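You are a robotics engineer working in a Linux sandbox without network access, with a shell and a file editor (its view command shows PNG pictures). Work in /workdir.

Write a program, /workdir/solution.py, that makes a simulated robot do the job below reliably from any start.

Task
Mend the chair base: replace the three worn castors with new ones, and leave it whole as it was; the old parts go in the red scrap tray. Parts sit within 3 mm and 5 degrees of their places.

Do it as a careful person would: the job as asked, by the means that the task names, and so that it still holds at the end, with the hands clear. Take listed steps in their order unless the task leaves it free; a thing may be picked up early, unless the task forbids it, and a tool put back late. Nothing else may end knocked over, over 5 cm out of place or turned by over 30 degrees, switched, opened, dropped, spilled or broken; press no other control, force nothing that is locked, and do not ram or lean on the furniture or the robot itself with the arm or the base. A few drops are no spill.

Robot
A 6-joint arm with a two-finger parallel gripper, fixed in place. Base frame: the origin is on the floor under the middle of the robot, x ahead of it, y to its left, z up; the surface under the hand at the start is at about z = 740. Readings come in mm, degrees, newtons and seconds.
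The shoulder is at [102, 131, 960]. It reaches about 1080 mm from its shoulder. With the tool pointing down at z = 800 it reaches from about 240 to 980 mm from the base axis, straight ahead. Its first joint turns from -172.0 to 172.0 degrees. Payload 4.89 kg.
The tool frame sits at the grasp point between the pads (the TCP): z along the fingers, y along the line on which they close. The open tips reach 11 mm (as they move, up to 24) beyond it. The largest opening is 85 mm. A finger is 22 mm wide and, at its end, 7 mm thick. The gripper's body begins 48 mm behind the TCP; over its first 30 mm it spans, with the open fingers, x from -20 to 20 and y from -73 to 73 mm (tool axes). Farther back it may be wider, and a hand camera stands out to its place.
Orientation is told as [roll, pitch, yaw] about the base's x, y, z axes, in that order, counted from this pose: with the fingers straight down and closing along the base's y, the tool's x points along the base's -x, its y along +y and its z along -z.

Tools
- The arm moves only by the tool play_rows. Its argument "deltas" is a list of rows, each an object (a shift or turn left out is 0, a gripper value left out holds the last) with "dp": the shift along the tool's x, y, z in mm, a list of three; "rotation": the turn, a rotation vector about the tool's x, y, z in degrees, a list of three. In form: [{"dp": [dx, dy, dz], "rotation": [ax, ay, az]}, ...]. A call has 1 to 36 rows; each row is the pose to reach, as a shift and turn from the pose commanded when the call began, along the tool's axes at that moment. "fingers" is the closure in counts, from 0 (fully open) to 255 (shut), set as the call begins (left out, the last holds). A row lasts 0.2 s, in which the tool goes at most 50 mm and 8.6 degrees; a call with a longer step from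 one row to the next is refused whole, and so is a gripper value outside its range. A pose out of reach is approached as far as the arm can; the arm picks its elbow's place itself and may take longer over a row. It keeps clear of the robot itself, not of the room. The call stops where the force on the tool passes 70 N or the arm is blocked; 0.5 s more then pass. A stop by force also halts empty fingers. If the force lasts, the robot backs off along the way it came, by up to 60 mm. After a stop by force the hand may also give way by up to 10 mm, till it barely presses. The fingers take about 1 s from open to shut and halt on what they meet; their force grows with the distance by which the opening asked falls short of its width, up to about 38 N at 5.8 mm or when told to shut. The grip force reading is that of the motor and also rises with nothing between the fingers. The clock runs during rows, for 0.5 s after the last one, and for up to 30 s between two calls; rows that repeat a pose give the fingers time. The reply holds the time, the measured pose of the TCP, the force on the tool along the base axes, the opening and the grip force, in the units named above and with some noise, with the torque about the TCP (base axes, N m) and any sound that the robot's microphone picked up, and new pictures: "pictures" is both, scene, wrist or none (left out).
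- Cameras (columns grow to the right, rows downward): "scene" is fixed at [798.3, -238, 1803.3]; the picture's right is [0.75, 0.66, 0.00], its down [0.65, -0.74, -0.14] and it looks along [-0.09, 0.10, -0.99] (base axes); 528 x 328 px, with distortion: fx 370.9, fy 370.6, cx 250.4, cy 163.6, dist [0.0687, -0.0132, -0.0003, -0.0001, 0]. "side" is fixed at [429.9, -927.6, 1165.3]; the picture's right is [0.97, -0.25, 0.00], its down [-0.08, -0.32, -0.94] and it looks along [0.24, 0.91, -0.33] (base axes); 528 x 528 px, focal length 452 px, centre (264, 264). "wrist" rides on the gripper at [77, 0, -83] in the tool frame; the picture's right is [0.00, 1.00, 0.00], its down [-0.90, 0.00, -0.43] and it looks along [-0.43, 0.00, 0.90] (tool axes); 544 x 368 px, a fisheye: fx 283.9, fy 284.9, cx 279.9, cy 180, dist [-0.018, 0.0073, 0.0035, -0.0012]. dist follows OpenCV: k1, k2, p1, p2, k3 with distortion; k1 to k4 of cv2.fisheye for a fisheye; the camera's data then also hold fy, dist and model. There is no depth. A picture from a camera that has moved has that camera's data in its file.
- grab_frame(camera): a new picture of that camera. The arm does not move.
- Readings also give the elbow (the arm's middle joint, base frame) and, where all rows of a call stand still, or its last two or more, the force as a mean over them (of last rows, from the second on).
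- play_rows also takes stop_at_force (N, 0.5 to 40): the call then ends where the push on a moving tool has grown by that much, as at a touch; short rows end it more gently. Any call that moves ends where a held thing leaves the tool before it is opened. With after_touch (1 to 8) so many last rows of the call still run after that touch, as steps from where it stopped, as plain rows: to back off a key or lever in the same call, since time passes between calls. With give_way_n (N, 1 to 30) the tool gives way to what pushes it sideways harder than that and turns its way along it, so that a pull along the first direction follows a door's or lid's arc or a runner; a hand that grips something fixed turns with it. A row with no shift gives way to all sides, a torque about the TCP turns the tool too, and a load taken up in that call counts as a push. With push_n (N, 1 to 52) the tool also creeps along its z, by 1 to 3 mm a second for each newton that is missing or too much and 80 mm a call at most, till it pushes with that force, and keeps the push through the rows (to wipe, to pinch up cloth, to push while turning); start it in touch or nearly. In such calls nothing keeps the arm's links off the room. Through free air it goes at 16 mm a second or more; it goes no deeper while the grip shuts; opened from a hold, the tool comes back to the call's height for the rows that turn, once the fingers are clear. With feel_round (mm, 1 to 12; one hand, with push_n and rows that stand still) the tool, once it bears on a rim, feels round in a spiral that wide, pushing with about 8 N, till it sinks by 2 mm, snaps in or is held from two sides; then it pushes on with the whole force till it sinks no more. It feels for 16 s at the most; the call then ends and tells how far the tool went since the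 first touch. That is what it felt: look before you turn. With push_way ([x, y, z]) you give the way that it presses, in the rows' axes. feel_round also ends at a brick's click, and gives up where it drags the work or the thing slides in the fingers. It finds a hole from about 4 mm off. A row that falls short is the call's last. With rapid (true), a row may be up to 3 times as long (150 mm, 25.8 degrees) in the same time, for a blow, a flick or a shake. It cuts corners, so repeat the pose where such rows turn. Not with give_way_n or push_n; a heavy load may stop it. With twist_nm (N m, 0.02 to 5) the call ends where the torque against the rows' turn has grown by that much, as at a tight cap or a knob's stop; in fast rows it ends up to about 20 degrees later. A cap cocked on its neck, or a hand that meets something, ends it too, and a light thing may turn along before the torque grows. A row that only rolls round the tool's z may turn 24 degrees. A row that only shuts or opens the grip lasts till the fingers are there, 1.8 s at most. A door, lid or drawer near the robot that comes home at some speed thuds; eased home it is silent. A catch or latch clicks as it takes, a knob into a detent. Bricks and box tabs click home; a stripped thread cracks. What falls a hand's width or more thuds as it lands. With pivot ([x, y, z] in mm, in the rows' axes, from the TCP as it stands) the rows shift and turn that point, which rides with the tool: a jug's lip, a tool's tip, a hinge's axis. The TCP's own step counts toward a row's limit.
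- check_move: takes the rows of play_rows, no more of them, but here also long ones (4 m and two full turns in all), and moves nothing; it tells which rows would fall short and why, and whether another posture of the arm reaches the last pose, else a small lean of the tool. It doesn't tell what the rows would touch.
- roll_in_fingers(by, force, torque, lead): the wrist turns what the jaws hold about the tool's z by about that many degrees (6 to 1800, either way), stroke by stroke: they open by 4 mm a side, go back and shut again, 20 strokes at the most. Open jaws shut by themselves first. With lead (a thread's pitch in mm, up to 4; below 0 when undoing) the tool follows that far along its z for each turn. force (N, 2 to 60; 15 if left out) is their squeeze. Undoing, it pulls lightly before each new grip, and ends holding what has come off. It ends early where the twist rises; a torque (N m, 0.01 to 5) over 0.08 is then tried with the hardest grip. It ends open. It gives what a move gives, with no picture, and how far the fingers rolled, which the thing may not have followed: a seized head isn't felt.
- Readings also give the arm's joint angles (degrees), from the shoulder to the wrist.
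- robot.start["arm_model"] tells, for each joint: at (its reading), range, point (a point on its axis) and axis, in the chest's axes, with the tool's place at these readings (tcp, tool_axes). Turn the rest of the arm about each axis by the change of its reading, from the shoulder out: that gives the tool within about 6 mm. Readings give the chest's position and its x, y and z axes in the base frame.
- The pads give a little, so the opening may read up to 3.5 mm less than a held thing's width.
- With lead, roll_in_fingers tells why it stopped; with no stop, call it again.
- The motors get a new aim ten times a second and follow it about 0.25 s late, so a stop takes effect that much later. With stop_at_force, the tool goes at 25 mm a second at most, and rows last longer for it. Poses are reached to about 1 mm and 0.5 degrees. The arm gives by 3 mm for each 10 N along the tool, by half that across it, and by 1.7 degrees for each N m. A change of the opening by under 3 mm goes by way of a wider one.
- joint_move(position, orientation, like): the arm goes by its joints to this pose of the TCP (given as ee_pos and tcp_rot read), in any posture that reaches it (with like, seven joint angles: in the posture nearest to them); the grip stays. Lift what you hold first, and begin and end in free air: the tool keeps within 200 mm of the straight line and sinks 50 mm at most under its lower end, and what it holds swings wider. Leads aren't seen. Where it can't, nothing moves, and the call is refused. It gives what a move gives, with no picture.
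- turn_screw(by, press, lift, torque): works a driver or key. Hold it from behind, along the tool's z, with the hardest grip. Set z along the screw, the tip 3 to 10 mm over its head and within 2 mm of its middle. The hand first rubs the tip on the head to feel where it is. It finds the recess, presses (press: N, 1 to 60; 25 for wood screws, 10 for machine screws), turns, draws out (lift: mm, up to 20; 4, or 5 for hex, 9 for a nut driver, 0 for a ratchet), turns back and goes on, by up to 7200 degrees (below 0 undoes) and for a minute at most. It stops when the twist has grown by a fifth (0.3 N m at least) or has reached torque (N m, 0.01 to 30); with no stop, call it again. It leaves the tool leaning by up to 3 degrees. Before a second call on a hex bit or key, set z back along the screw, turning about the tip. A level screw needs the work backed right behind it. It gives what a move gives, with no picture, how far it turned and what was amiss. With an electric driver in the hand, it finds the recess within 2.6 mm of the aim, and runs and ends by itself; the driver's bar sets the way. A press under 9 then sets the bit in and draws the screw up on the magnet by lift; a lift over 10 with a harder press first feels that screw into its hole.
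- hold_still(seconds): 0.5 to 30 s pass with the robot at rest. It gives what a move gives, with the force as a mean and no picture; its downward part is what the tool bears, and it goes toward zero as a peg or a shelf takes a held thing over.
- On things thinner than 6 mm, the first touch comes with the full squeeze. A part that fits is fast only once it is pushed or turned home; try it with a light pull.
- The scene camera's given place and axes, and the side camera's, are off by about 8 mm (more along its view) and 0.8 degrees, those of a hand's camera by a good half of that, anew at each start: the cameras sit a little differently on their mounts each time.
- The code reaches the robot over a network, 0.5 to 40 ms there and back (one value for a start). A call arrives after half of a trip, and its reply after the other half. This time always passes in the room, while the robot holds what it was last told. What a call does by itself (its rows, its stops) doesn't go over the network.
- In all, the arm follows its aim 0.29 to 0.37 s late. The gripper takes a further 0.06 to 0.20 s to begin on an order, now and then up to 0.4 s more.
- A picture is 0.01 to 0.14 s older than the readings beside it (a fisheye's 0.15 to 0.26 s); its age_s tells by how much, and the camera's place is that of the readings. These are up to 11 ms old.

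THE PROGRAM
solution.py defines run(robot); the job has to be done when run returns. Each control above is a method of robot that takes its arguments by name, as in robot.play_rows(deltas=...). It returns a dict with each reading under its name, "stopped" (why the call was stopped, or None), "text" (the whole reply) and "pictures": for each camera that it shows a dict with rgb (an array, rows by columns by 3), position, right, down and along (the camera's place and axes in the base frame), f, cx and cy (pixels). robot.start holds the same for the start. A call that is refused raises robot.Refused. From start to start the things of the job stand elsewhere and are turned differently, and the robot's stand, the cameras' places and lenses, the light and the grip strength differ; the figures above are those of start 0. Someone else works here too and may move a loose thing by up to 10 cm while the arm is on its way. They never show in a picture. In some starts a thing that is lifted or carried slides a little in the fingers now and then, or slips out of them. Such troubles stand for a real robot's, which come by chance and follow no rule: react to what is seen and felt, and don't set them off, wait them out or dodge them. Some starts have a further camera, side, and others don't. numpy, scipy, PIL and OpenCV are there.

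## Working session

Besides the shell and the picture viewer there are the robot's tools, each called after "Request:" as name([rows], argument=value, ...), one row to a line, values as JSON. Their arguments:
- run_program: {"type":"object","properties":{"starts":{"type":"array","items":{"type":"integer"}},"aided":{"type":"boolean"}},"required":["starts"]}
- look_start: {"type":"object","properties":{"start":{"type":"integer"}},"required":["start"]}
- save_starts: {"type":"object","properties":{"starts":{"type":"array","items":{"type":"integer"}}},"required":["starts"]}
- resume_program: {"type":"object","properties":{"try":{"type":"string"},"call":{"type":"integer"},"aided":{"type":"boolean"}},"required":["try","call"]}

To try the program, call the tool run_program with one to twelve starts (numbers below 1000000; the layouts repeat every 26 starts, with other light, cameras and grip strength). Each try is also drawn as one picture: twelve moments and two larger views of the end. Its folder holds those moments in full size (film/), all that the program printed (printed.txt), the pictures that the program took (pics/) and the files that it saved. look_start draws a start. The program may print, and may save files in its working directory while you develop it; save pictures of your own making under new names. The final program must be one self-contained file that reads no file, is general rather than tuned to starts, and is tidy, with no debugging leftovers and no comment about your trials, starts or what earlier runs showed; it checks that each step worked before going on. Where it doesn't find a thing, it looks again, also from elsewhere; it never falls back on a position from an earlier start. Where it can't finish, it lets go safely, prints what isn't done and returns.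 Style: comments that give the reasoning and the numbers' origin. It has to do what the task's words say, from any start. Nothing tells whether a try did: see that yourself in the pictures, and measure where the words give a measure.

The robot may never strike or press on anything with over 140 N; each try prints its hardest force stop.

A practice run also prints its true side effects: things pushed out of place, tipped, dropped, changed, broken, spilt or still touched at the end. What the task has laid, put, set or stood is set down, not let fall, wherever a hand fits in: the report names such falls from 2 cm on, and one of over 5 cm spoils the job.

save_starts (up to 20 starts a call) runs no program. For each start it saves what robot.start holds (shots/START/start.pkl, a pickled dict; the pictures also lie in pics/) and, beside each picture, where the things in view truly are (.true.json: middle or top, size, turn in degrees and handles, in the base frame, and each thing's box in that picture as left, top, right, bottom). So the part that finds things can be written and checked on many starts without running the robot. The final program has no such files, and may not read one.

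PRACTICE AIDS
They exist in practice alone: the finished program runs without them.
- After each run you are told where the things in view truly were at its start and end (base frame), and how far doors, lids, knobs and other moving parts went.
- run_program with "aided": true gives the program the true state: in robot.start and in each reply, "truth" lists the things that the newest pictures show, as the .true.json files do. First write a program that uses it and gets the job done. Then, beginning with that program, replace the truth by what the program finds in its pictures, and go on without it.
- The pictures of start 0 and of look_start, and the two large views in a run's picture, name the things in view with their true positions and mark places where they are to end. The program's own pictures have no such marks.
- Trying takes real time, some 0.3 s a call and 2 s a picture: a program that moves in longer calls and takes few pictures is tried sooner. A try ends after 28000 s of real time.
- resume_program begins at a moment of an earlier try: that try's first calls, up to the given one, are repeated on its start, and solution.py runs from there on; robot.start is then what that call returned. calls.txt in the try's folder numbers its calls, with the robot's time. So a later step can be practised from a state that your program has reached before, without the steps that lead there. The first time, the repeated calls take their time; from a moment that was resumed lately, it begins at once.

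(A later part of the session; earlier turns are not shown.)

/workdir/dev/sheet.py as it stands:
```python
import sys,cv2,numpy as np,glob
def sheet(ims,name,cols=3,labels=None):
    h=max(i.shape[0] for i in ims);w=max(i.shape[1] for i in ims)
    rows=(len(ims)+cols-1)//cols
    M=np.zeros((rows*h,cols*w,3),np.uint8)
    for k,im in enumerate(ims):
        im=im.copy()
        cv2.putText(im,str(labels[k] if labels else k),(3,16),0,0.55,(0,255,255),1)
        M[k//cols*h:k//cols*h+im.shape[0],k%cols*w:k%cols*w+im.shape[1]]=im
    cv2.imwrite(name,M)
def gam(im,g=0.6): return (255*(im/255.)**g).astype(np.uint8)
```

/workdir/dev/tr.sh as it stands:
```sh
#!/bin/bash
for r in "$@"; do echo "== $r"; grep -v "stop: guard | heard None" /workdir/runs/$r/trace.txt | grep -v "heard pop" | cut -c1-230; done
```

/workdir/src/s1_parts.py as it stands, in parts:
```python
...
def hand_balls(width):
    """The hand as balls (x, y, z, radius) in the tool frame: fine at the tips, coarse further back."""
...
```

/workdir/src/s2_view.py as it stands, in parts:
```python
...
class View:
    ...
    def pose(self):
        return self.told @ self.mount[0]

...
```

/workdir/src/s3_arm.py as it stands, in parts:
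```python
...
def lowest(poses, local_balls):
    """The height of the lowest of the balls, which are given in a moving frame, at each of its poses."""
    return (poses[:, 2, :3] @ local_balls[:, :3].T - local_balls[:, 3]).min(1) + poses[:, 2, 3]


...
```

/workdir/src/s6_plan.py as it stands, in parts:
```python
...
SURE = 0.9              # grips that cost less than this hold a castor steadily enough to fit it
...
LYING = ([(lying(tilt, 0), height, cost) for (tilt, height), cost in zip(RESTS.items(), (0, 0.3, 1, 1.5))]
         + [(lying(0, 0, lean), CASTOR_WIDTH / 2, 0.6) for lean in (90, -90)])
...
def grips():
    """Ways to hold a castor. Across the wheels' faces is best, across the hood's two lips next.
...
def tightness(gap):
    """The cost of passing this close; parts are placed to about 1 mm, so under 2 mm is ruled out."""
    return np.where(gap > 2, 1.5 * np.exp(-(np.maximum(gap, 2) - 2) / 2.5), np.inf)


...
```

Request:
run_program(starts=[10,15,16,17,18,19,20,21,22,23,24,25], aided=true)

```text
start 10: the program ran to its end; ended at 806 s after 294 calls; force stops 0; side effects: none; picture: runs/016_start10/film.png
truly, at the start (base frame, mm): castor middle [620.0, -74.0, 778.0], turned -45.0 degrees; castor middle [678.0, -234.0, 762.0], turned -90.0 degrees; castor middle [949.0, -258.0, 862.0], turned -90.0 degrees; castor middle [949.0, 24.0, 862.0], turned -90.0 degrees; castor middle [602.0, -300.0, 763.0], turned -50.0 degrees; worn castor middle [515.0, -117.0, 862.0], turned -90.0 degrees; worn castor middle [681.0, -345.0, 862.0], turned -90.0 degrees; worn castor middle [681.0, 112.0, 862.0], turned -90.0 degrees; scrap tray top [656.0, 157.0, 744.0], turned 179.0 degrees; castor rack middle [530.0, -362.0, 754.0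], turned 2.0 degrees
truly, at the end (base frame, mm): castor middle [681.0, -345.0, 862.0], turned -90.0 degrees; castor middle [515.0, -117.0, 862.0], turned -90.0 degrees; castor middle [949.0, -258.0, 862.0], turned -90.0 degrees; castor middle [949.0, 24.0, 862.0], turned -90.0 degrees; castor middle [681.0, 112.0, 862.0], turned -90.0 degrees; worn castor middle [727.0, 146.0, 766.0], turned -136.0 degrees; worn castor middle [580.0, 146.0, 766.0], turned -159.0 degrees; worn castor middle [658.0, 162.0, 766.0], turned -91.0 degrees; castor rack middle [530.0, -362.0, 754.0], turned 2.0 degrees
Looking again: a castor is no longer where it was.
Done: the base has five sound castors, and the three worn ones lie in the scrap tray.

start 15: the program ran to its end; ended at 519 s after 197 calls; force stops 0; side effects: none; picture: runs/016_start15/film.png
truly, at the start (base frame, mm): castor middle [758.0, -405.0, 778.0], turned -105.0 degrees; castor middle [487.0, -206.0, 781.0], turned 122.0 degrees; castor middle [799.0, -208.0, 862.0], turned -90.0 degrees; castor middle [799.0, 74.0, 862.0], turned -90.0 degrees; castor middle [352.0, -337.0, 762.0], turned 69.0 degrees; worn castor middle [365.0, -67.0, 862.0], turned -90.0 degrees; worn castor middle [531.0, -295.0, 862.0], turned -90.0 degrees; worn castor middle [531.0, 161.0, 862.0], turned -90.0 degrees; scrap tray top [516.0, 227.0, 744.0], turned 22.0 degrees; castor rack middle [473.0, -329.0, 754.0], turned -9.0 degrees
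truly, at the end (base frame, mm): castor middle [365.0, -67.0, 862.0], turned -90.0 degrees; castor middle [531.0, 161.0, 862.0], turned -90.0 degrees; castor middle [799.0, -208.0, 862.0], turned -90.0 degrees; castor middle [799.0, 74.0, 862.0], turned -90.0 degrees; castor middle [531.0, -295.0, 862.0], turned -90.0 degrees; worn castor middle [456.0, 194.0, 766.0], turned -23.0 degrees; worn castor middle [583.0, 245.0, 766.0], turned -113.0 degrees; worn castor middle [515.0, 230.0, 766.0], turned -68.0 degrees; scrap tray top [516.0, 227.0, 744.0], turned 22.0 degrees; castor rack middle [473.0, -329.0, 754.0], turned -9.0 degrees
Done: the base has five sound castors, and the three worn ones lie in the scrap tray.

start 16: the program ran to its end; ended at 661 s after 235 calls; force stops 0; side effects: none; picture: runs/016_start16/film.png
truly, at the start (base frame, mm): castor middle [600.0, -442.0, 762.0], turned 164.0 degrees; castor middle [631.0, -245.0, 773.0], turned 82.0 degrees; castor middle [799.0, -258.0, 862.0], turned -90.0 degrees; castor middle [799.0, 24.0, 862.0], turned -90.0 degrees; castor middle [409.0, -335.0, 781.0], turned 2.0 degrees; worn castor middle [365.0, -117.0, 862.0], turned -90.0 degrees; worn castor middle [531.0, -345.0, 862.0], turned -90.0 degrees; worn castor middle [531.0, 111.0, 862.0], turned -90.0 degrees; scrap tray top [613.0, 73.0, 744.0], turned -3.0 degrees; red scrap tray middle [613.0, 73.0, 765.0], turned -3.0 degrees
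truly, at the end (base frame, mm): castor middle [531.0, 111.0, 862.0], turned -90.0 degrees; castor middle [365.0, -117.0, 862.0], turned -90.0 degrees; castor middle [799.0, -258.0, 862.0], turned -90.0 degrees; castor middle [799.0, 24.0, 862.0], turned -90.0 degrees; castor middle [531.0, -345.0, 862.0], turned -91.0 degrees; worn castor middle [654.0, 50.0, 766.0], turned 88.0 degrees; worn castor middle [577.0, 82.0, 766.0], turned 178.0 degrees; worn castor middle [703.0, 83.0, 766.0], turned -70.0 degrees; scrap tray top [613.0, 73.0, 744.0], turned -2.0 degrees; castor rack middle [373.0, -291.0, 754.0], turned 1.0 degrees
Looking again: a castor slipped out of the fingers.
Done: the base has five sound castors, and the three worn ones lie in the scrap tray.

start 17: the program ran to its end; ended at 594 s after 211 calls; force stops 0; side effects: none; picture: runs/016_start17/film.png
truly, at the start (base frame, mm): castor middle [766.0, -336.0, 764.0], turned 93.0 degrees; castor middle [649.0, -335.0, 762.0], turned 177.0 degrees; castor middle [849.0, -258.0, 862.0], turned -90.0 degrees; castor middle [849.0, 24.0, 862.0], turned -90.0 degrees; castor middle [588.0, -402.0, 773.0], turned 114.0 degrees; worn castor middle [415.0, -117.0, 862.0], turned -90.0 degrees; worn castor middle [581.0, -345.0, 862.0], turned -90.0 degrees; worn castor middle [581.0, 111.0, 862.0], turned -90.0 degrees; scrap tray top [704.0, 67.0, 744.0], turned 150.0 degrees; castor rack middle [450.0, -360.0, 754.0], turned 0.0 degrees
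truly, at the end (base frame, mm): castor middle [415.0, -117.0, 862.0], turned -90.0 degrees; castor middle [581.0, -345.0, 862.0], turned -90.0 degrees; castor middle [849.0, -258.0, 862.0], turned -90.0 degrees; castor middle [849.0, 24.0, 862.0], turned -90.0 degrees; castor middle [581.0, 111.0, 862.0], turned -90.0 degrees; worn castor middle [773.0, 20.0, 766.0], turned -75.0 degrees; worn castor middle [696.0, 67.0, 766.0], turned -52.0 degrees; worn castor middle [632.0, 114.0, 766.0], turned -120.0 degrees; scrap tray top [704.0, 67.0, 744.0], turned 150.0 degrees; castor rack middle [450.0, -360.0, 754.0], turned 0.0 degrees
Done: the base has five sound castors, and the three worn ones lie in the scrap tray.

start 18: the program ran to its end; ended at 547 s after 210 calls; force stops 0; side effects: none; picture: runs/016_start18/film.png
truly, at the start (base frame, mm): castor middle [743.0, -276.0, 778.0], turned -9.0 degrees; castor middle [896.0, -39.0, 762.0], turned 139.0 degrees; castor middle [849.0, -158.0, 862.0], turned -90.0 degrees; castor middle [849.0, 124.0, 862.0], turned -90.0 degrees; castor middle [531.0, -123.0, 780.0], turned -18.0 degrees; worn castor middle [415.0, -17.0, 862.0], turned -90.0 degrees; worn castor middle [581.0, -245.0, 862.0], turned -90.0 degrees; worn castor middle [581.0, 211.0, 862.0], turned -90.0 degrees; scrap tray top [612.0, 285.0, 744.0], turned -66.0 degrees; castor rack middle [482.0, -169.0, 754.0], turned 4.0 degrees
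truly, at the end (base frame, mm): castor middle [581.0, 211.0, 862.0], turned -90.0 degrees; castor middle [581.0, -245.0, 862.0], turned -90.0 degrees; castor middle [849.0, -158.0, 862.0], turned -90.0 degrees; castor middle [849.0, 124.0, 862.0], turned -90.0 degrees; castor middle [415.0, -17.0, 862.0], turned -90.0 degrees; worn castor middle [582.0, 362.0, 766.0], turned -156.0 degrees; worn castor middle [609.0, 273.0, 766.0], turned -111.0 degrees; worn castor middle [651.0, 207.0, 766.0], turned -156.0 degrees; castor rack middle [482.0, -169.0, 754.0], turned 4.0 degrees
Done: the base has five sound castors, and the three worn ones lie in the scrap tray.

start 19: the program ran to its end; ended at 580 s after 217 calls; force stops 0; side effects: none; picture: runs/016_start19/film.png
truly, at the start (base frame, mm): castor middle [717.0, -133.0, 762.0], turned -29.0 degrees; castor middle [686.0, -349.0, 778.0], turned 8.0 degrees; castor middle [749.0, -208.0, 862.0], turned -90.0 degrees; castor middle [749.0, 74.0, 862.0], turned -90.0 degrees; castor middle [311.0, -165.0, 781.0], turned 90.0 degrees; worn castor middle [315.0, -67.0, 862.0], turned -90.0 degrees; worn castor middle [481.0, -295.0, 862.0], turned -90.0 degrees; worn castor middle [481.0, 161.0, 862.0], turned -90.0 degrees; scrap tray top [601.0, 201.0, 744.0], turned 104.0 degrees; castor rack middle [333.0, -288.0, 754.0], turned 4.0 degrees
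truly, at the end (base frame, mm): castor middle [315.0, -67.0, 862.0], turned -90.0 degrees; castor middle [481.0, -295.0, 862.0], turned -90.0 degrees; castor middle [749.0, -208.0, 862.0], turned -90.0 degrees; castor middle [749.0, 74.0, 862.0], turned -90.0 degrees; castor middle [481.0, 161.0, 862.0], turned -91.0 degrees; worn castor middle [609.0, 131.0, 766.0], turned 149.0 degrees; worn castor middle [569.0, 273.0, 766.0], turned 126.0 degrees; worn castor middle [605.0, 202.0, 766.0], turned -166.0 degrees; scrap tray top [601.0, 201.0, 744.0], turned 104.0 degrees; castor rack middle [333.0, -288.0, 754.0], turned 4.0 degrees
Done: the base has five sound castors, and the three worn ones lie in the scrap tray.

start 20: the program ran to its end; ended at 780 s after 273 calls; force stops 0; side effects: none; picture: runs/016_start20/film.png
truly, at the start (base frame, mm): castor middle [396.0, 291.0, 762.0], turned 153.0 degrees; castor middle [603.0, 63.0, 763.0], turned 22.0 degrees; castor middle [748.0, 383.0, 862.0], turned -45.0 degrees; castor middle [548.0, 582.0, 862.0], turned -45.0 degrees; castor middle [614.0, -67.0, 764.0], turned -120.0 degrees; worn castor middle [341.0, 175.0, 862.0], turned -45.0 degrees; worn castor middle [619.0, 131.0, 862.0], turned -45.0 degrees; worn castor middle [297.0, 454.0, 862.0], turned -45.0 degrees; scrap tray top [206.0, 441.0, 744.0], turned 0.0 degrees; red scrap tray middle [206.0, 441.0, 765.0], turned 0.0 degrees
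truly, at the end (base frame, mm): castor middle [297.0, 454.0, 862.0], turned -45.0 degrees; castor middle [341.0, 175.0, 862.0], turned -45.0 degrees; castor middle [748.0, 383.0, 862.0], turned -45.0 degrees; castor middle [548.0, 582.0, 862.0], turned -45.0 degrees; castor middle [619.0, 131.0, 862.0], turned -44.0 degrees; worn castor middle [202.0, 446.0, 766.0], turned -67.0 degrees; worn castor middle [134.0, 428.0, 766.0], turned -23.0 degrees; worn castor middle [276.0, 432.0, 766.0], turned 0.0 degrees; scrap tray top [206.0, 441.0, 744.0], turned 0.0 degrees; castor rack middle [497.0, 54.0, 754.0], turned 42.0 degrees
Looking again: a castor slipped out of the fingers.
Done: the base has five sound castors, and the three worn ones lie in the scrap tray.

start 21: the program ran to its end; ended at 562 s after 206 calls; force stops 0; side effects: none; picture: runs/016_start21/film.png
truly, at the start (base frame, mm): castor middle [274.0, -677.0, 762.0], turned 11.0 degrees; castor middle [302.0, -798.0, 762.0], turned -135.0 degrees; castor middle [418.0, -783.0, 862.0], turned -135.0 degrees; castor middle [617.0, -584.0, 862.0], turned -135.0 degrees; castor middle [60.0, -613.0, 784.0], turned -67.0 degrees; worn castor middle [211.0, -376.0, 862.0], turned -135.0 degrees; worn castor middle [166.0, -655.0, 862.0], turned -135.0 degrees; worn castor middle [489.0, -332.0, 862.0], turned -135.0 degrees; scrap tray top [499.0, -290.0, 744.0], turned -58.0 degrees; red scrap tray middle [499.0, -290.0, 765.0], turned -58.0 degrees
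truly, at the end (base frame, mm): castor middle [211.0, -376.0, 862.0], turned -136.0 degrees; castor middle [489.0, -332.0, 862.0], turned -136.0 degrees; castor middle [418.0, -783.0, 862.0], turned -135.0 degrees; castor middle [617.0, -584.0, 862.0], turned -135.0 degrees; castor middle [167.0, -655.0, 862.0], turned -136.0 degrees; worn castor middle [529.0, -354.0, 766.0], turned 167.0 degrees; worn castor middle [457.0, -237.0, 766.0], turned -103.0 degrees; worn castor middle [504.0, -289.0, 766.0], turned -148.0 degrees; scrap tray top [499.0, -290.0, 744.0], turned -58.0 degrees; castor rack middle [55.0, -575.0, 754.0], turned -45.0 degrees
Done: the base has five sound castors, and the three worn ones lie in the scrap tray.

start 22: the program ran to its end; ended at 579 s after 212 calls; force stops 0; side effects: none; picture: runs/016_start22/film.png
truly, at the start (base frame, mm): castor middle [693.0, -322.0, 773.0], turned 77.0 degrees; castor middle [617.0, -458.0, 762.0], turned -73.0 degrees; castor middle [799.0, -308.0, 862.0], turned -90.0 degrees; castor middle [799.0, -26.0, 862.0], turned -90.0 degrees; castor middle [487.0, -309.0, 762.0], turned 163.0 degrees; worn castor middle [365.0, -167.0, 862.0], turned -90.0 degrees; worn castor middle [531.0, -395.0, 862.0], turned -90.0 degrees; worn castor middle [531.0, 61.0, 862.0], turned -90.0 degrees; scrap tray top [586.0, 35.0, 744.0], turned -173.0 degrees; castor rack middle [400.0, -410.0, 754.0], turned 0.0 degrees
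truly, at the end (base frame, mm): castor middle [531.0, 61.0, 862.0], turned -89.0 degrees; castor middle [365.0, -167.0, 862.0], turned -90.0 degrees; castor middle [799.0, -308.0, 862.0], turned -90.0 degrees; castor middle [799.0, -26.0, 862.0], turned -90.0 degrees; castor middle [531.0, -395.0, 862.0], turned -91.0 degrees; worn castor middle [505.0, 7.0, 766.0], turned -16.0 degrees; worn castor middle [666.0, 44.0, 766.0], turned -173.0 degrees; worn castor middle [580.0, 6.0, 773.0], turned 55.0 degrees; castor rack middle [400.0, -410.0, 754.0], turned 0.0 degrees
Looking again: a castor slipped out of the fingers.
Done: the base has five sound castors, and the three worn ones lie in the scrap tray.

start 23: the program ran to its end; ended at 784 s after 284 calls; force stops 0; side effects: none; picture: runs/016_start23/film.png
truly, at the start (base frame, mm): castor middle [485.0, -149.0, 763.0], turned -92.0 degrees; castor middle [713.0, -210.0, 762.0], turned 110.0 degrees; castor middle [849.0, -208.0, 862.0], turned -90.0 degrees; castor middle [849.0, 74.0, 862.0], turned -90.0 degrees; castor middle [600.0, -345.0, 773.0], turned 105.0 degrees; worn castor middle [415.0, -67.0, 862.0], turned -90.0 degrees; worn castor middle [581.0, -295.0, 862.0], turned -90.0 degrees; worn castor middle [581.0, 161.0, 862.0], turned -90.0 degrees; scrap tray top [626.0, 242.0, 744.0], turned -86.0 degrees; castor rack middle [440.0, -304.0, 754.0], turned -7.0 degrees
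truly, at the end (base frame, mm): castor middle [415.0, -67.0, 862.0], turned -90.0 degrees; castor middle [581.0, -295.0, 862.0], turned -90.0 degrees; castor middle [849.0, -208.0, 862.0], turned -90.0 degrees; castor middle [849.0, 74.0, 862.0], turned -90.0 degrees; castor middle [581.0, 161.0, 862.0], turned -91.0 degrees; worn castor middle [626.0, 327.0, 766.0], turned -177.0 degrees; worn castor middle [620.0, 234.0, 766.0], turned -131.0 degrees; worn castor middle [637.0, 157.0, 766.0], turned -176.0 degrees; castor rack middle [440.0, -305.0, 754.0], turned -7.0 degrees
Looking again: a castor is no longer where it was.
Done: the base has five sound castors, and the three worn ones lie in the scrap tray.

start 24: the program ran to its end; ended at 2436 s after 983 calls; force stops 0; side effects: none; picture: runs/016_start24/film.png
truly, at the start (base frame, mm): castor middle [664.0, -495.0, 763.0], turned -25.0 degrees; castor middle [799.0, -402.0, 778.0], turned -157.0 degrees; castor middle [949.0, -258.0, 862.0], turned -90.0 degrees; castor middle [949.0, 24.0, 862.0], turned -90.0 degrees; castor middle [585.0, -325.0, 781.0], turned 0.0 degrees; worn castor middle [515.0, -117.0, 862.0], turned -90.0 degrees; worn castor middle [681.0, -345.0, 862.0], turned -90.0 degrees; worn castor middle [681.0, 112.0, 862.0], turned -90.0 degrees; scrap tray top [625.0, 50.0, 744.0], turned 18.0 degrees; castor rack middle [549.0, -360.0, 754.0], turned -1.0 degrees
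truly, at the end (base frame, mm): castor middle [681.0, -345.0, 862.0], turned -89.0 degrees; castor middle [516.0, -117.0, 862.0], turned -92.0 degrees; castor middle [949.0, -258.0, 862.0], turned -90.0 degrees; castor middle [949.0, 24.0, 862.0], turned -90.0 degrees; castor middle [681.0, 112.0, 862.0], turned -90.0 degrees; worn castor middle [537.0, 46.0, 766.0], turned 63.0 degrees; worn castor middle [593.0, 16.0, 766.0], turned 108.0 degrees; worn castor middle [656.0, 70.0, 766.0], turned 18.0 degrees; scrap tray top [625.0, 50.0, 744.0], turned 18.0 degrees; castor rack middle [549.0, -360.0, 754.0], turned -1.0 degrees
Looking again: a castor slipped out of the fingers.
Looking again: a castor slipped out of the fingers.
Looking again: a castor slipped out of the fingers.
Done: the base has five sound castors, and the three worn ones lie in the scrap tray.

start 25: the program ran to its end; ended at 717 s after 253 calls; force stops 0; side effects: none; picture: runs/016_start25/film.png
truly, at the start (base frame, mm): castor middle [736.0, -279.0, 778.0], turned -101.0 degrees; castor middle [618.0, -30.0, 773.0], turned 21.0 degrees; castor middle [899.0, -208.0, 862.0], turned -90.0 degrees; castor middle [899.0, 74.0, 862.0], turned -90.0 degrees; castor middle [854.0, -338.0, 762.0], turned 88.0 degrees; worn castor middle [465.0, -67.0, 862.0], turned -90.0 degrees; worn castor middle [631.0, -295.0, 862.0], turned -90.0 degrees; worn castor middle [631.0, 161.0, 862.0], turned -90.0 degrees; scrap tray top [600.0, 167.0, 744.0], turned -171.0 degrees; red scrap tray middle [600.0, 167.0, 765.0], turned -171.0 degrees
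truly, at the end (base frame, mm): castor middle [465.0, -67.0, 862.0], turned -90.0 degrees; castor middle [631.0, 161.0, 862.0], turned -90.0 degrees; castor middle [899.0, -208.0, 862.0], turned -90.0 degrees; castor middle [899.0, 74.0, 862.0], turned -90.0 degrees; castor middle [631.0, -295.0, 862.0], turned -90.0 degrees; worn castor middle [670.0, 170.0, 766.0], turned -126.0 degrees; worn castor middle [526.0, 142.0, 766.0], turned -148.0 degrees; worn castor middle [600.0, 172.0, 766.0], turned -81.0 degrees; scrap tray top [600.0, 167.0, 744.0], turned -171.0 degrees; castor rack middle [500.0, -310.0, 754.0], turned 0.0 degrees
Done: the base has five sound castors, and the three worn ones lie in the scrap tray.
```

```bash
cd /workdir; dev/tr.sh 016_start24 | grep -v "stock\|seated \[\|  worn \[\|confirmed" | sed -n '14,200p' | sed -e 's/| true.*//' | cut -c1-150 | grep -v "^\[[0-9]* [0-9]*s\] plan" | head -120
```

```text
[64 478s] measured 2 [537.5  45.5 766.8] yaw 62.8 tilt 42.3 lean 0.3 
[72 521s] taken worn c0.8 g0.1 w 46.0 lean 30
[77 549s] in hand: shift [1.2 0.2 2.8] turn [-0.1 -3.   0.2] tip [-1.1  0.5  5.1] [592.4  18.5 813.5] yaw 108.3 tilt 39.4 lean -0.4 
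[83 572s] let go [592.6  17.  766.5] yaw 108.1 tilt 42.5 lean -0.1
[87 582s] measured 2 [592.8  16.7 766.8] yaw 107.9 tilt 42.4 lean 0.3 
[91 613s] measured 2 [ 585.7 -325.3  780.6] yaw 0.8 tilt 7.9 lean 0.1 
[99 632s] taken new c0.2 g0.1 w 46.0 lean 2
[102 651s] in hand: shift [ 0.8 -0.3  3.5] turn [ 0.  -3.1 -0. ] tip [-2.1 -0.4  4.9] [681.3 111.7 907.6] yaw -90.1 tilt 3.3 lean 0.0 
[107 669s]    stop: guard | heard snap at [681.0, 110.9, 889.6] F [-0.3, -2.9, -1.4] w 46.0
[109 671s] stays True [-1.9 -6.4 -3.1]
[111 676s] let go [681.3 111.1 862.1] yaw -90.4 tilt 0.4 lean -0.1
[116 702s] measured 2 [ 799.9 -403.2  779.4] yaw -157.0 tilt 145.8 lean -0.1 
[125 732s] taken new c3.5 g0.1 w 45.8 lean 26
[129 757s] in hand: shift [ 2.1 -0.  -0.6] turn [-0.  -2.9 -0.1] tip [ 4.4  0.1 -2.7] [636.9 268.3 818. ] yaw 29.6 tilt 73.9 lean 0.2 
[134 778s] let go [637.8 268.4 765.9] yaw 30.2 tilt 70.9 lean -0.0
[139 809s] measured 2 [636.5 267.2 764.4] yaw 31.5 tilt 71.3 lean -0.4 
[148 836s] taken new c0.7 g0.1 w 45.4 lean 21
[149 838s]    stop: stopped in row 4: the held thing left the tool; the commanded pose is now the measured one | heard None at [620.6, 258.5, 847.4] F
[149 838s] deliver TROUBLE a castor slipped out of the fingers
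[159 883s]     new [ 663.7 -494.9  764. ] yaw -22.8 tilt 91.4 lean 88.5
[159 883s]     new [659.6 277.8 762.2] yaw 42.5 tilt 43.4 lean -16.8
[163 919s] measured 2 [659.5 277.7 762.3] yaw 42.8 tilt 43.3 lean -16.2 
[173 945s] taken new c0.8 g0.1 w 46.9 lean 19
[176 960s] in hand: shift [-4.3 -0.6 21.6] turn [  0.1 -10.5  -0.2] tip [-12.5  -0.8  29.1] [515.7 -98.9 895.7] yaw -90.2 tilt 10.6 lean -0.2 
[183 990s]    FEEL ['mean force: [0.21, -0.54, 5.95]', 'the tool went since the first touch: [0.8, -5.2, -22.5]', 'heard: snap', 'stopped in row 5: it
[183 990s]    stop: stopped in row 5: it sank and bears again, or is held from two sides; the commanded pose is now the measured one | heard snap at [
[185 993s] stays True [ 4.1 -1.8 -3.4]
[187 999s] let go [ 515.1 -121.9  867.1] yaw -90.5 tilt 2.2 lean -2.1
[191 1008s] measured 2 [ 664.5 -495.4  763.7] yaw -25.2 tilt 90.0 lean 89.9 
[199 1039s] taken new c6.2 g0.6 w 58.8 lean 0
[203 1059s] in hand: shift [ 1.6 -0.1 -0.6] turn [ 0.  -1.1 -0.1] tip [ 1.6 -0.3  0.6] [551.5 194.3 811.5] yaw -179.9 tilt 89.0 lean 88.9 
[208 1073s] let go [550.3 195.9 764.5] yaw -179.9 tilt 90.1 lean 89.5
[213 1083s] measured 2 [550.7 196.6 763. ] yaw -179.5 tilt 89.2 lean 89.2 
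[222 1113s] taken new c5.0 g0.6 w 58.9 lean 1
[225 1125s] in hand: shift [ 0.9 -0.2  0.4] turn [-0.1 -0.6 -0.2] tip [ 1.  -0.4  1. ] [568.9 203.7 814.3] yaw -119.9 tilt 90.0 lean 89.8 
[230 1139s] let go [567.8 203.9 764.7] yaw -119.9 tilt 90.4 lean 89.6
[234 1150s] measured 2 [567.7 204.3 763.2] yaw -119.8 tilt 90.1 lean 89.5 
[243 1186s] taken new c5.0 g0.6 w 58.6 lean 1
[245 1197s] in hand: shift [-0.  -0.5  0.6] turn [-0.3 -0.7  0.3] tip [-0.1 -0.2  1.2] [552.7 195.2 812.1] yaw 179.8 tilt 89.6 lean 89.6 
[250 1217s] let go [553.2 195.8 764.1] yaw -179.7 tilt 90.2 lean 89.6
[254 1231s] measured 2 [553.2 196.4 763. ] yaw -179.9 tilt 89.4 lean 89.4 
[263 1272s] taken new c5.0 g0.6 w 58.6 lean 0
[265 1280s] in hand: shift [ 1.2  0.1 -0.7] turn [ 0.1 -0.8 -0.1] tip [ 1.2 -0.   0.1] [568.7 202.8 813.3] yaw -119.9 tilt 89.4 lean 89.3 
[270 1300s] let go [568.3 203.5 764.5] yaw -119.9 tilt 90.3 lean 89.7
[274 1310s] measured 2 [568.  204.1 763.1] yaw -120.1 tilt 90.1 lean 89.6 
[283 1343s] taken new c5.0 g0.6 w 59.0 lean 1
[285 1351s] in hand: shift [ 0.2 -0.5  0.3] turn [-0.3 -1.   0.1] tip [ 0.2 -0.4  1.2] [553.2 194.1 813. ] yaw -179.9 tilt 89.2 lean 89.2 
[290 1371s] let go [552.9 194.7 764.5] yaw -179.9 tilt 90.1 lean 89.4
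[294 1380s] measured 2 [553.  195.3 762.9] yaw -179.5 tilt 89.5 lean 89.4 
[303 1412s] taken new c5.0 g0.6 w 58.7 lean 1
[305 1419s] in hand: shift [ 1.8 -0.1 -1.5] turn [0.1 0.  0.1] tip [ 1.8 -0.  -1.5] [569.  202.7 814.7] yaw -120.1 tilt 90.3 lean 89.7 
[310 1435s] let go [567.2 203.6 764.3] yaw -120.1 tilt 90.3 lean 89.7
[314 1444s] measured 2 [566.5 203.8 763.2] yaw -119.5 tilt 89.6 lean 89.4 
[323 1472s]    stop: stopped in row 14: the held thing left the tool; the commanded pose is now the measured one | heard None at [555.1, 211.4, 818.6]
[323 1472s] take TROUBLE a castor slipped out of the fingers
[334 1510s]     new [532.6 230.9 761.9] yaw 151.2 tilt 89.9 lean 88.7
[338 1528s] measured 2 [532.3 229.7 763.3] yaw 152.5 tilt 89.3 lean 89.3 
[347 1559s] taken new c5.0 g0.6 w 58.0 lean 1
[350 1572s] in hand: shift [ 4.5  0.9 19.6] turn [-0.1  9.3  0.1] tip [ 3.7  1.  10.1] [561.7 194.8 795.9] yaw -150.3 tilt 99.2 lean 80.8 
[354 1587s] let go [560.7 198.4 774.3] yaw -150.2 tilt 90.0 lean 90.0
[358 1598s] measured 2 [556.4 202.1 763. ] yaw -167.8 tilt 89.9 lean 89.9 
[367 1629s] taken new c5.0 g0.6 w 58.6 lean 0
[369 1636s] in hand: shift [ 0.9  0.3 -0.7] turn [ 0.1 -1.1 -0.1] tip [0.9 0.1 0.4] [567.9 204.5 813.7] yaw -120.0 tilt 88.7 lean 88.7 
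[374 1653s] let go [566.  204.8 764.4] yaw -120.1 tilt 90.0 lean 89.7
[378 1662s] measured 2 [566.1 205.6 763. ] yaw -120.1 tilt 90.2 lean 89.3 
[387 1692s] taken new c5.0 g0.6 w 58.8 lean 1
[389 1700s] in hand: shift [ 0.5 -0.6 -0.2] turn [-0.1 -1.9  0. ] tip [ 0.4 -0.6  1.7] [552.3 195.2 812.9] yaw 180.0 tilt 88.1 lean 88.1 
[394 1717s] let go [550.7 196.  764.8] yaw 180.0 tilt 89.7 lean 89.7
[398 1726s] measured 2 [550.5 196.2 762.9] yaw -179.9 tilt 89.4 lean 89.4 
[407 1758s] taken new c5.0 g0.6 w 58.7 lean 0
[409 1765s] in hand: shift [ 1.7  0.  -1.3] turn [ 0.1 -1.  -0.3] tip [ 1.8 -0.3 -0.3] [567.8 204.5 813.6] yaw -119.7 tilt 89.0 lean 89.0 
[414 1784s] let go [566.7 203.9 764.2] yaw -119.8 tilt 89.9 lean 89.8
[418 1794s] measured 2 [566.4 204.7 763. ] yaw -119.7 tilt 90.1 lean 89.6 
[427 1826s] taken new c5.0 g0.6 w 58.8 lean 0
[429 1834s] in hand: shift [ 0.2 -0.5 -0.7] turn [-0.2 -1.   0.1] tip [ 0.1 -0.4  0.3] [552.6 195.8 813.2] yaw 180.0 tilt 89.0 lean 88.9 
[434 1853s] let go [552.3 195.9 763.9] yaw 180.0 tilt 89.6 lean 89.6
[438 1863s] measured 2 [551.8 196.5 762.6] yaw 179.7 tilt 89.7 lean 89.7 
[447 1893s] taken new c5.0 g0.6 w 58.7 lean 0
[449 1902s] in hand: shift [1.4 0.1 0.5] turn [ 0.1 -0.6 -0.1] tip [1.4 0.1 1.1] [568.1 203.5 811.4] yaw -119.9 tilt 89.3 lean 89.3 
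[454 1920s] let go [566.3 203.8 764. ] yaw -120.0 tilt 89.7 lean 89.7
[458 1931s] measured 2 [566.  205.3 762.9] yaw -119.3 tilt 89.5 lean 89.5 
[465 1961s] taken new c5.0 g0.6 w 58.8 lean 1
[467 1968s] in hand: shift [ 0.8  0.2 -0.6] turn [-0.1  0.4  0.4] tip [ 0.7  0.6 -1.1] [567.2 203.5 813.4] yaw -120.2 tilt 90.3 lean 89.6 
[472 1986s] let go [566.5 204.7 764.1] yaw -120.2 tilt 90.2 lean 89.7
[476 1998s] measured 2 [565.9 205.5 762.6] yaw -119.7 tilt 89.6 lean 89.3 
[483 2027s] taken new c5.0 g0.6 w 58.7 lean 1
[485 2034s] in hand: shift [ 2.2 -0.2 16.3] turn [-0.2 -0.   0.6] tip [ 2.   0.4 16.3] [568.2 203.5 797.4] yaw -120.4 tilt 89.8 lean 89.8 
[490 2054s] let go [566.9 204.3 763.8] yaw -119.9 tilt 89.8 lean 89.8
[494 2064s] measured 2 [566.5 205.  763. ] yaw -120.5 tilt 89.9 lean 89.2 
[503 2096s] taken new c5.0 g0.6 w 58.8 lean 1
[505 2104s] in hand: shift [ 0.5 -0.4 -0.9] turn [-0.3  0.1  0.5] tip [ 0.3  0.1 -1.2] [552.1 196.  814.3] yaw 179.8 tilt 90.2 lean 89.8 
[510 2125s] let go [552.3 196.6 764.2] yaw 179.8 tilt 89.7 lean 89.7
[514 2135s] measured 2 [552.4 197.3 762.9] yaw 179.3 tilt 89.6 lean 89.6 
[523 2168s] taken new c5.0 g0.6 w 58.5 lean 1
[525 2176s] in hand: shift [ 2.4 -0.1 -0.6] turn [-0.1 -0.7 -0.1] tip [ 2.4 -0.2  0.1] [569.  203.  814.3] yaw -120.3 tilt 89.2 lean 89.2 
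[530 2195s] let go [566.4 204.2 764.5] yaw -120.3 tilt 90.1 lean 89.8
[534 2204s] measured 2 [566.1 204.5 763.1] yaw -120.8 tilt 90.2 lean 89.7 
[543 2234s] taken new c5.0 g0.6 w 58.8 lean 0
[545 2242s] in hand: shift [-0.3 -0.2 -1.3] turn [-0.  -1.6 -0.4] tip [-0.2 -0.6  0.3] [552.  196.2 813.4] yaw -179.7 tilt 88.3 lean 88.2 
[550 2259s] let go [552.1 195.3 764. ] yaw 179.8 tilt 89.9 lean 89.8
[555 2270s] measured 2 [552.4 196.  763.1] yaw 179.8 tilt 89.6 lean 89.3 
[564 2297s] taken new c5.0 g0.6 w 58.7 lean 1
[566 2304s] in hand: shift [-0.3 -0.  -0.2] turn [-0.1 -1.2 -0.2] tip [-0.2 -0.2  0.9] [566.7 204.6 813.4] yaw -119.9 tilt 88.8 lean 88.8 
[571 2322s] let go [566.6 204.5 763.9] yaw -119.9 tilt 89.9 lean 89.9
[575 2332s] measured 2 [566.7 205.2 763.2] yaw -120.3 tilt 90.4 lean 89.3 
[584 2365s] taken new c5.0 g0.6 w 58.7 lean 1
[586 2373s] in hand: shift [-3.4 -0.2 24. ] turn [-0.1  1.1  0.2] tip [-3.5  0.  22.9] [551.9 199.9 789.4] yaw 179.8 tilt 90.9 lean 89.1 
[591 2391s] let go [552.  196.2 764.5] yaw 179.8 tilt 89.8 lean 89.8
[596 2404s] measured 2 [552.8 195.9 763.1] yaw -179.4 tilt 89.8 lean 89.3 
[605 2436s] taken new c5.0 g0.6 w 58.9 lean 1
[607 2444s] in hand: shift [ 1.7  0.2 -0.4] turn [-0.2 -1.  -0.1] tip [1.8 0.1 0.5] [568.1 203.4 813.1] yaw -119.8 tilt 89.0 lean 89.0 
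[612 2463s] let go [566.9 203.4 764.5] yaw -119.9 tilt 89.9 lean 89.8
[616 2474s] measured 2 [566.3 205.1 762.8] yaw -120.4 tilt 90.3 lean 89.1 
[625 2506s] taken new c5.0 g0.6 w 58.8 lean 1
[627 2515s] in hand: shift [ 0.6 -0.3 -1.2] turn [-0.2 -2.1 -0.4] tip [ 0.7 -0.6  0.9] [553.1 195.2 813.1] yaw -179.7 tilt 88.0 lean 88.0 
[632 2535s] let go [551.7 195.4 764.9] yaw 179.8 tilt 89.8 lean 89.7
[637 2546s] measured 2 [552.4 196.1 763.4] yaw 179.9 tilt 89.9 lean 89.2 
[646 2577s] taken new c5.0 g0.6 w 59.0 lean 1
[648 2585s] in hand: shift [ 1.8  0.  -0.1] turn [-0.2 -0.6  0.2] tip [1.8 0.2 0.5] [568.  202.4 812.5] yaw -120.3 tilt 89.5 lean 89.5 
[653 2605s] let go [566.4 204.1 764.2] yaw -119.9 tilt 90.0 lean 90.0
```

```bash
cd /workdir/dev; python3 - <<'E'
from lib import *
G=grips(); print(len(G))
rests=[pose(h*Z,a) for a,h,_ in LYING]+[pose(139.5*Z)]
C=np.full((len(G),len(rests)),np.inf); Ln=C.copy(); Gp=C.copy()
for i,g in enumerate(G):
    T=np.array(rests)@g.tool; lean=np.degrees(np.arccos(np.clip(-T[:,2,2],-1,1))); gap=lowest(T,hand_balls(g.width+9))
    C[i]=np.where(lean<73,0.5*(lean/55)**2+tightness(gap),np.inf); Ln[i]=lean; Gp[i]=gap
gc=np.array([g.cost for g in G]); names=['42','71','117','146','+90','-90','seat']
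for a in range(6):
    for b in range(7):
        if a==b: continue
        t=gc+C[:,a]+C[:,b]+np.where((gc>SURE)&(b==6),np.inf,0); k=t.argmin()
        print(names[a],'>',names[b],'%.1f n=%d'%(t[k],(t<t[k]+0.5).sum()),'w%d lean %.0f>%.0f gap %.0f>%.0f'%(G[k].width,Ln[k,a],Ln[k,b],Gp[k,a],Gp[k,b]) if np.isfinite(t[k]) else '')
E
```

```text
2142
42 > 71 0.2 n=40 w46 lean 18>11 gap 19>14
42 > 117 0.7 n=21 w46 lean 38>37 gap 17>8
42 > 146 1.1 n=11 w46 lean 48>56 gap 17>8
42 > +90 1.9 n=6 w54 lean 46>45 gap 13>28
42 > -90 1.9 n=6 w54 lean 46>45 gap 13>28
42 > seat 0.2 n=40 w46 lean 22>20 gap 12>117
71 > 42 0.2 n=40 w46 lean 11>18 gap 14>19
71 > 117 0.4 n=28 w46 lean 29>17 gap 13>9
71 > 146 0.7 n=23 w46 lean 39>36 gap 12>8
71 > +90 2.2 n=3 w54 lean 30>60 gap 14>6
71 > -90 2.2 n=3 w54 lean 30>60 gap 14>6
71 > seat 0.5 n=37 w46 lean 31>40 gap 12>122
117 > 42 0.7 n=21 w46 lean 37>38 gap 8>17
117 > 71 0.4 n=28 w46 lean 17>29 gap 9>13
117 > 146 0.3 n=22 w46 lean 13>16 gap 10>9
117 > +90 1.9 n=10 w54 lean 45>45 gap 9>28
117 > -90 1.9 n=10 w54 lean 45>45 gap 9>28
117 > seat 1.3 n=8 w46 lean 57>60 gap 9>102
146 > 42 1.1 n=11 w46 lean 56>48 gap 8>17
146 > 71 0.7 n=23 w46 lean 36>39 gap 8>12
146 > 117 0.3 n=22 w46 lean 16>13 gap 9>10
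146 > +90 1.9 n=12 w54 lean 45>45 gap 8>28
146 > -90 1.9 n=12 w54 lean 45>45 gap 8>28
146 > seat inf n=0 
+90 > 42 1.9 n=6 w54 lean 45>46 gap 28>13
+90 > 71 2.2 n=3 w54 lean 60>30 gap 6>14
+90 > 117 1.9 n=10 w54 lean 45>45 gap 28>9
+90 > 146 1.9 n=12 w54 lean 45>45 gap 28>8
+90 > -90 inf n=0 
+90 > seat 1.4 n=19 w60 lean 40>50 gap 8>119
-90 > 42 1.9 n=6 w54 lean 45>46 gap 28>13
-90 > 71 2.2 n=3 w54 lean 60>30 gap 6>14
-90 > 117 1.9 n=10 w54 lean 45>45 gap 28>9
-90 > 146 1.9 n=12 w54 lean 45>45 gap 28>8
-90 > +90 inf n=0 
-90 > seat 1.4 n=19 w60 lean 40>50 gap 8>121
```

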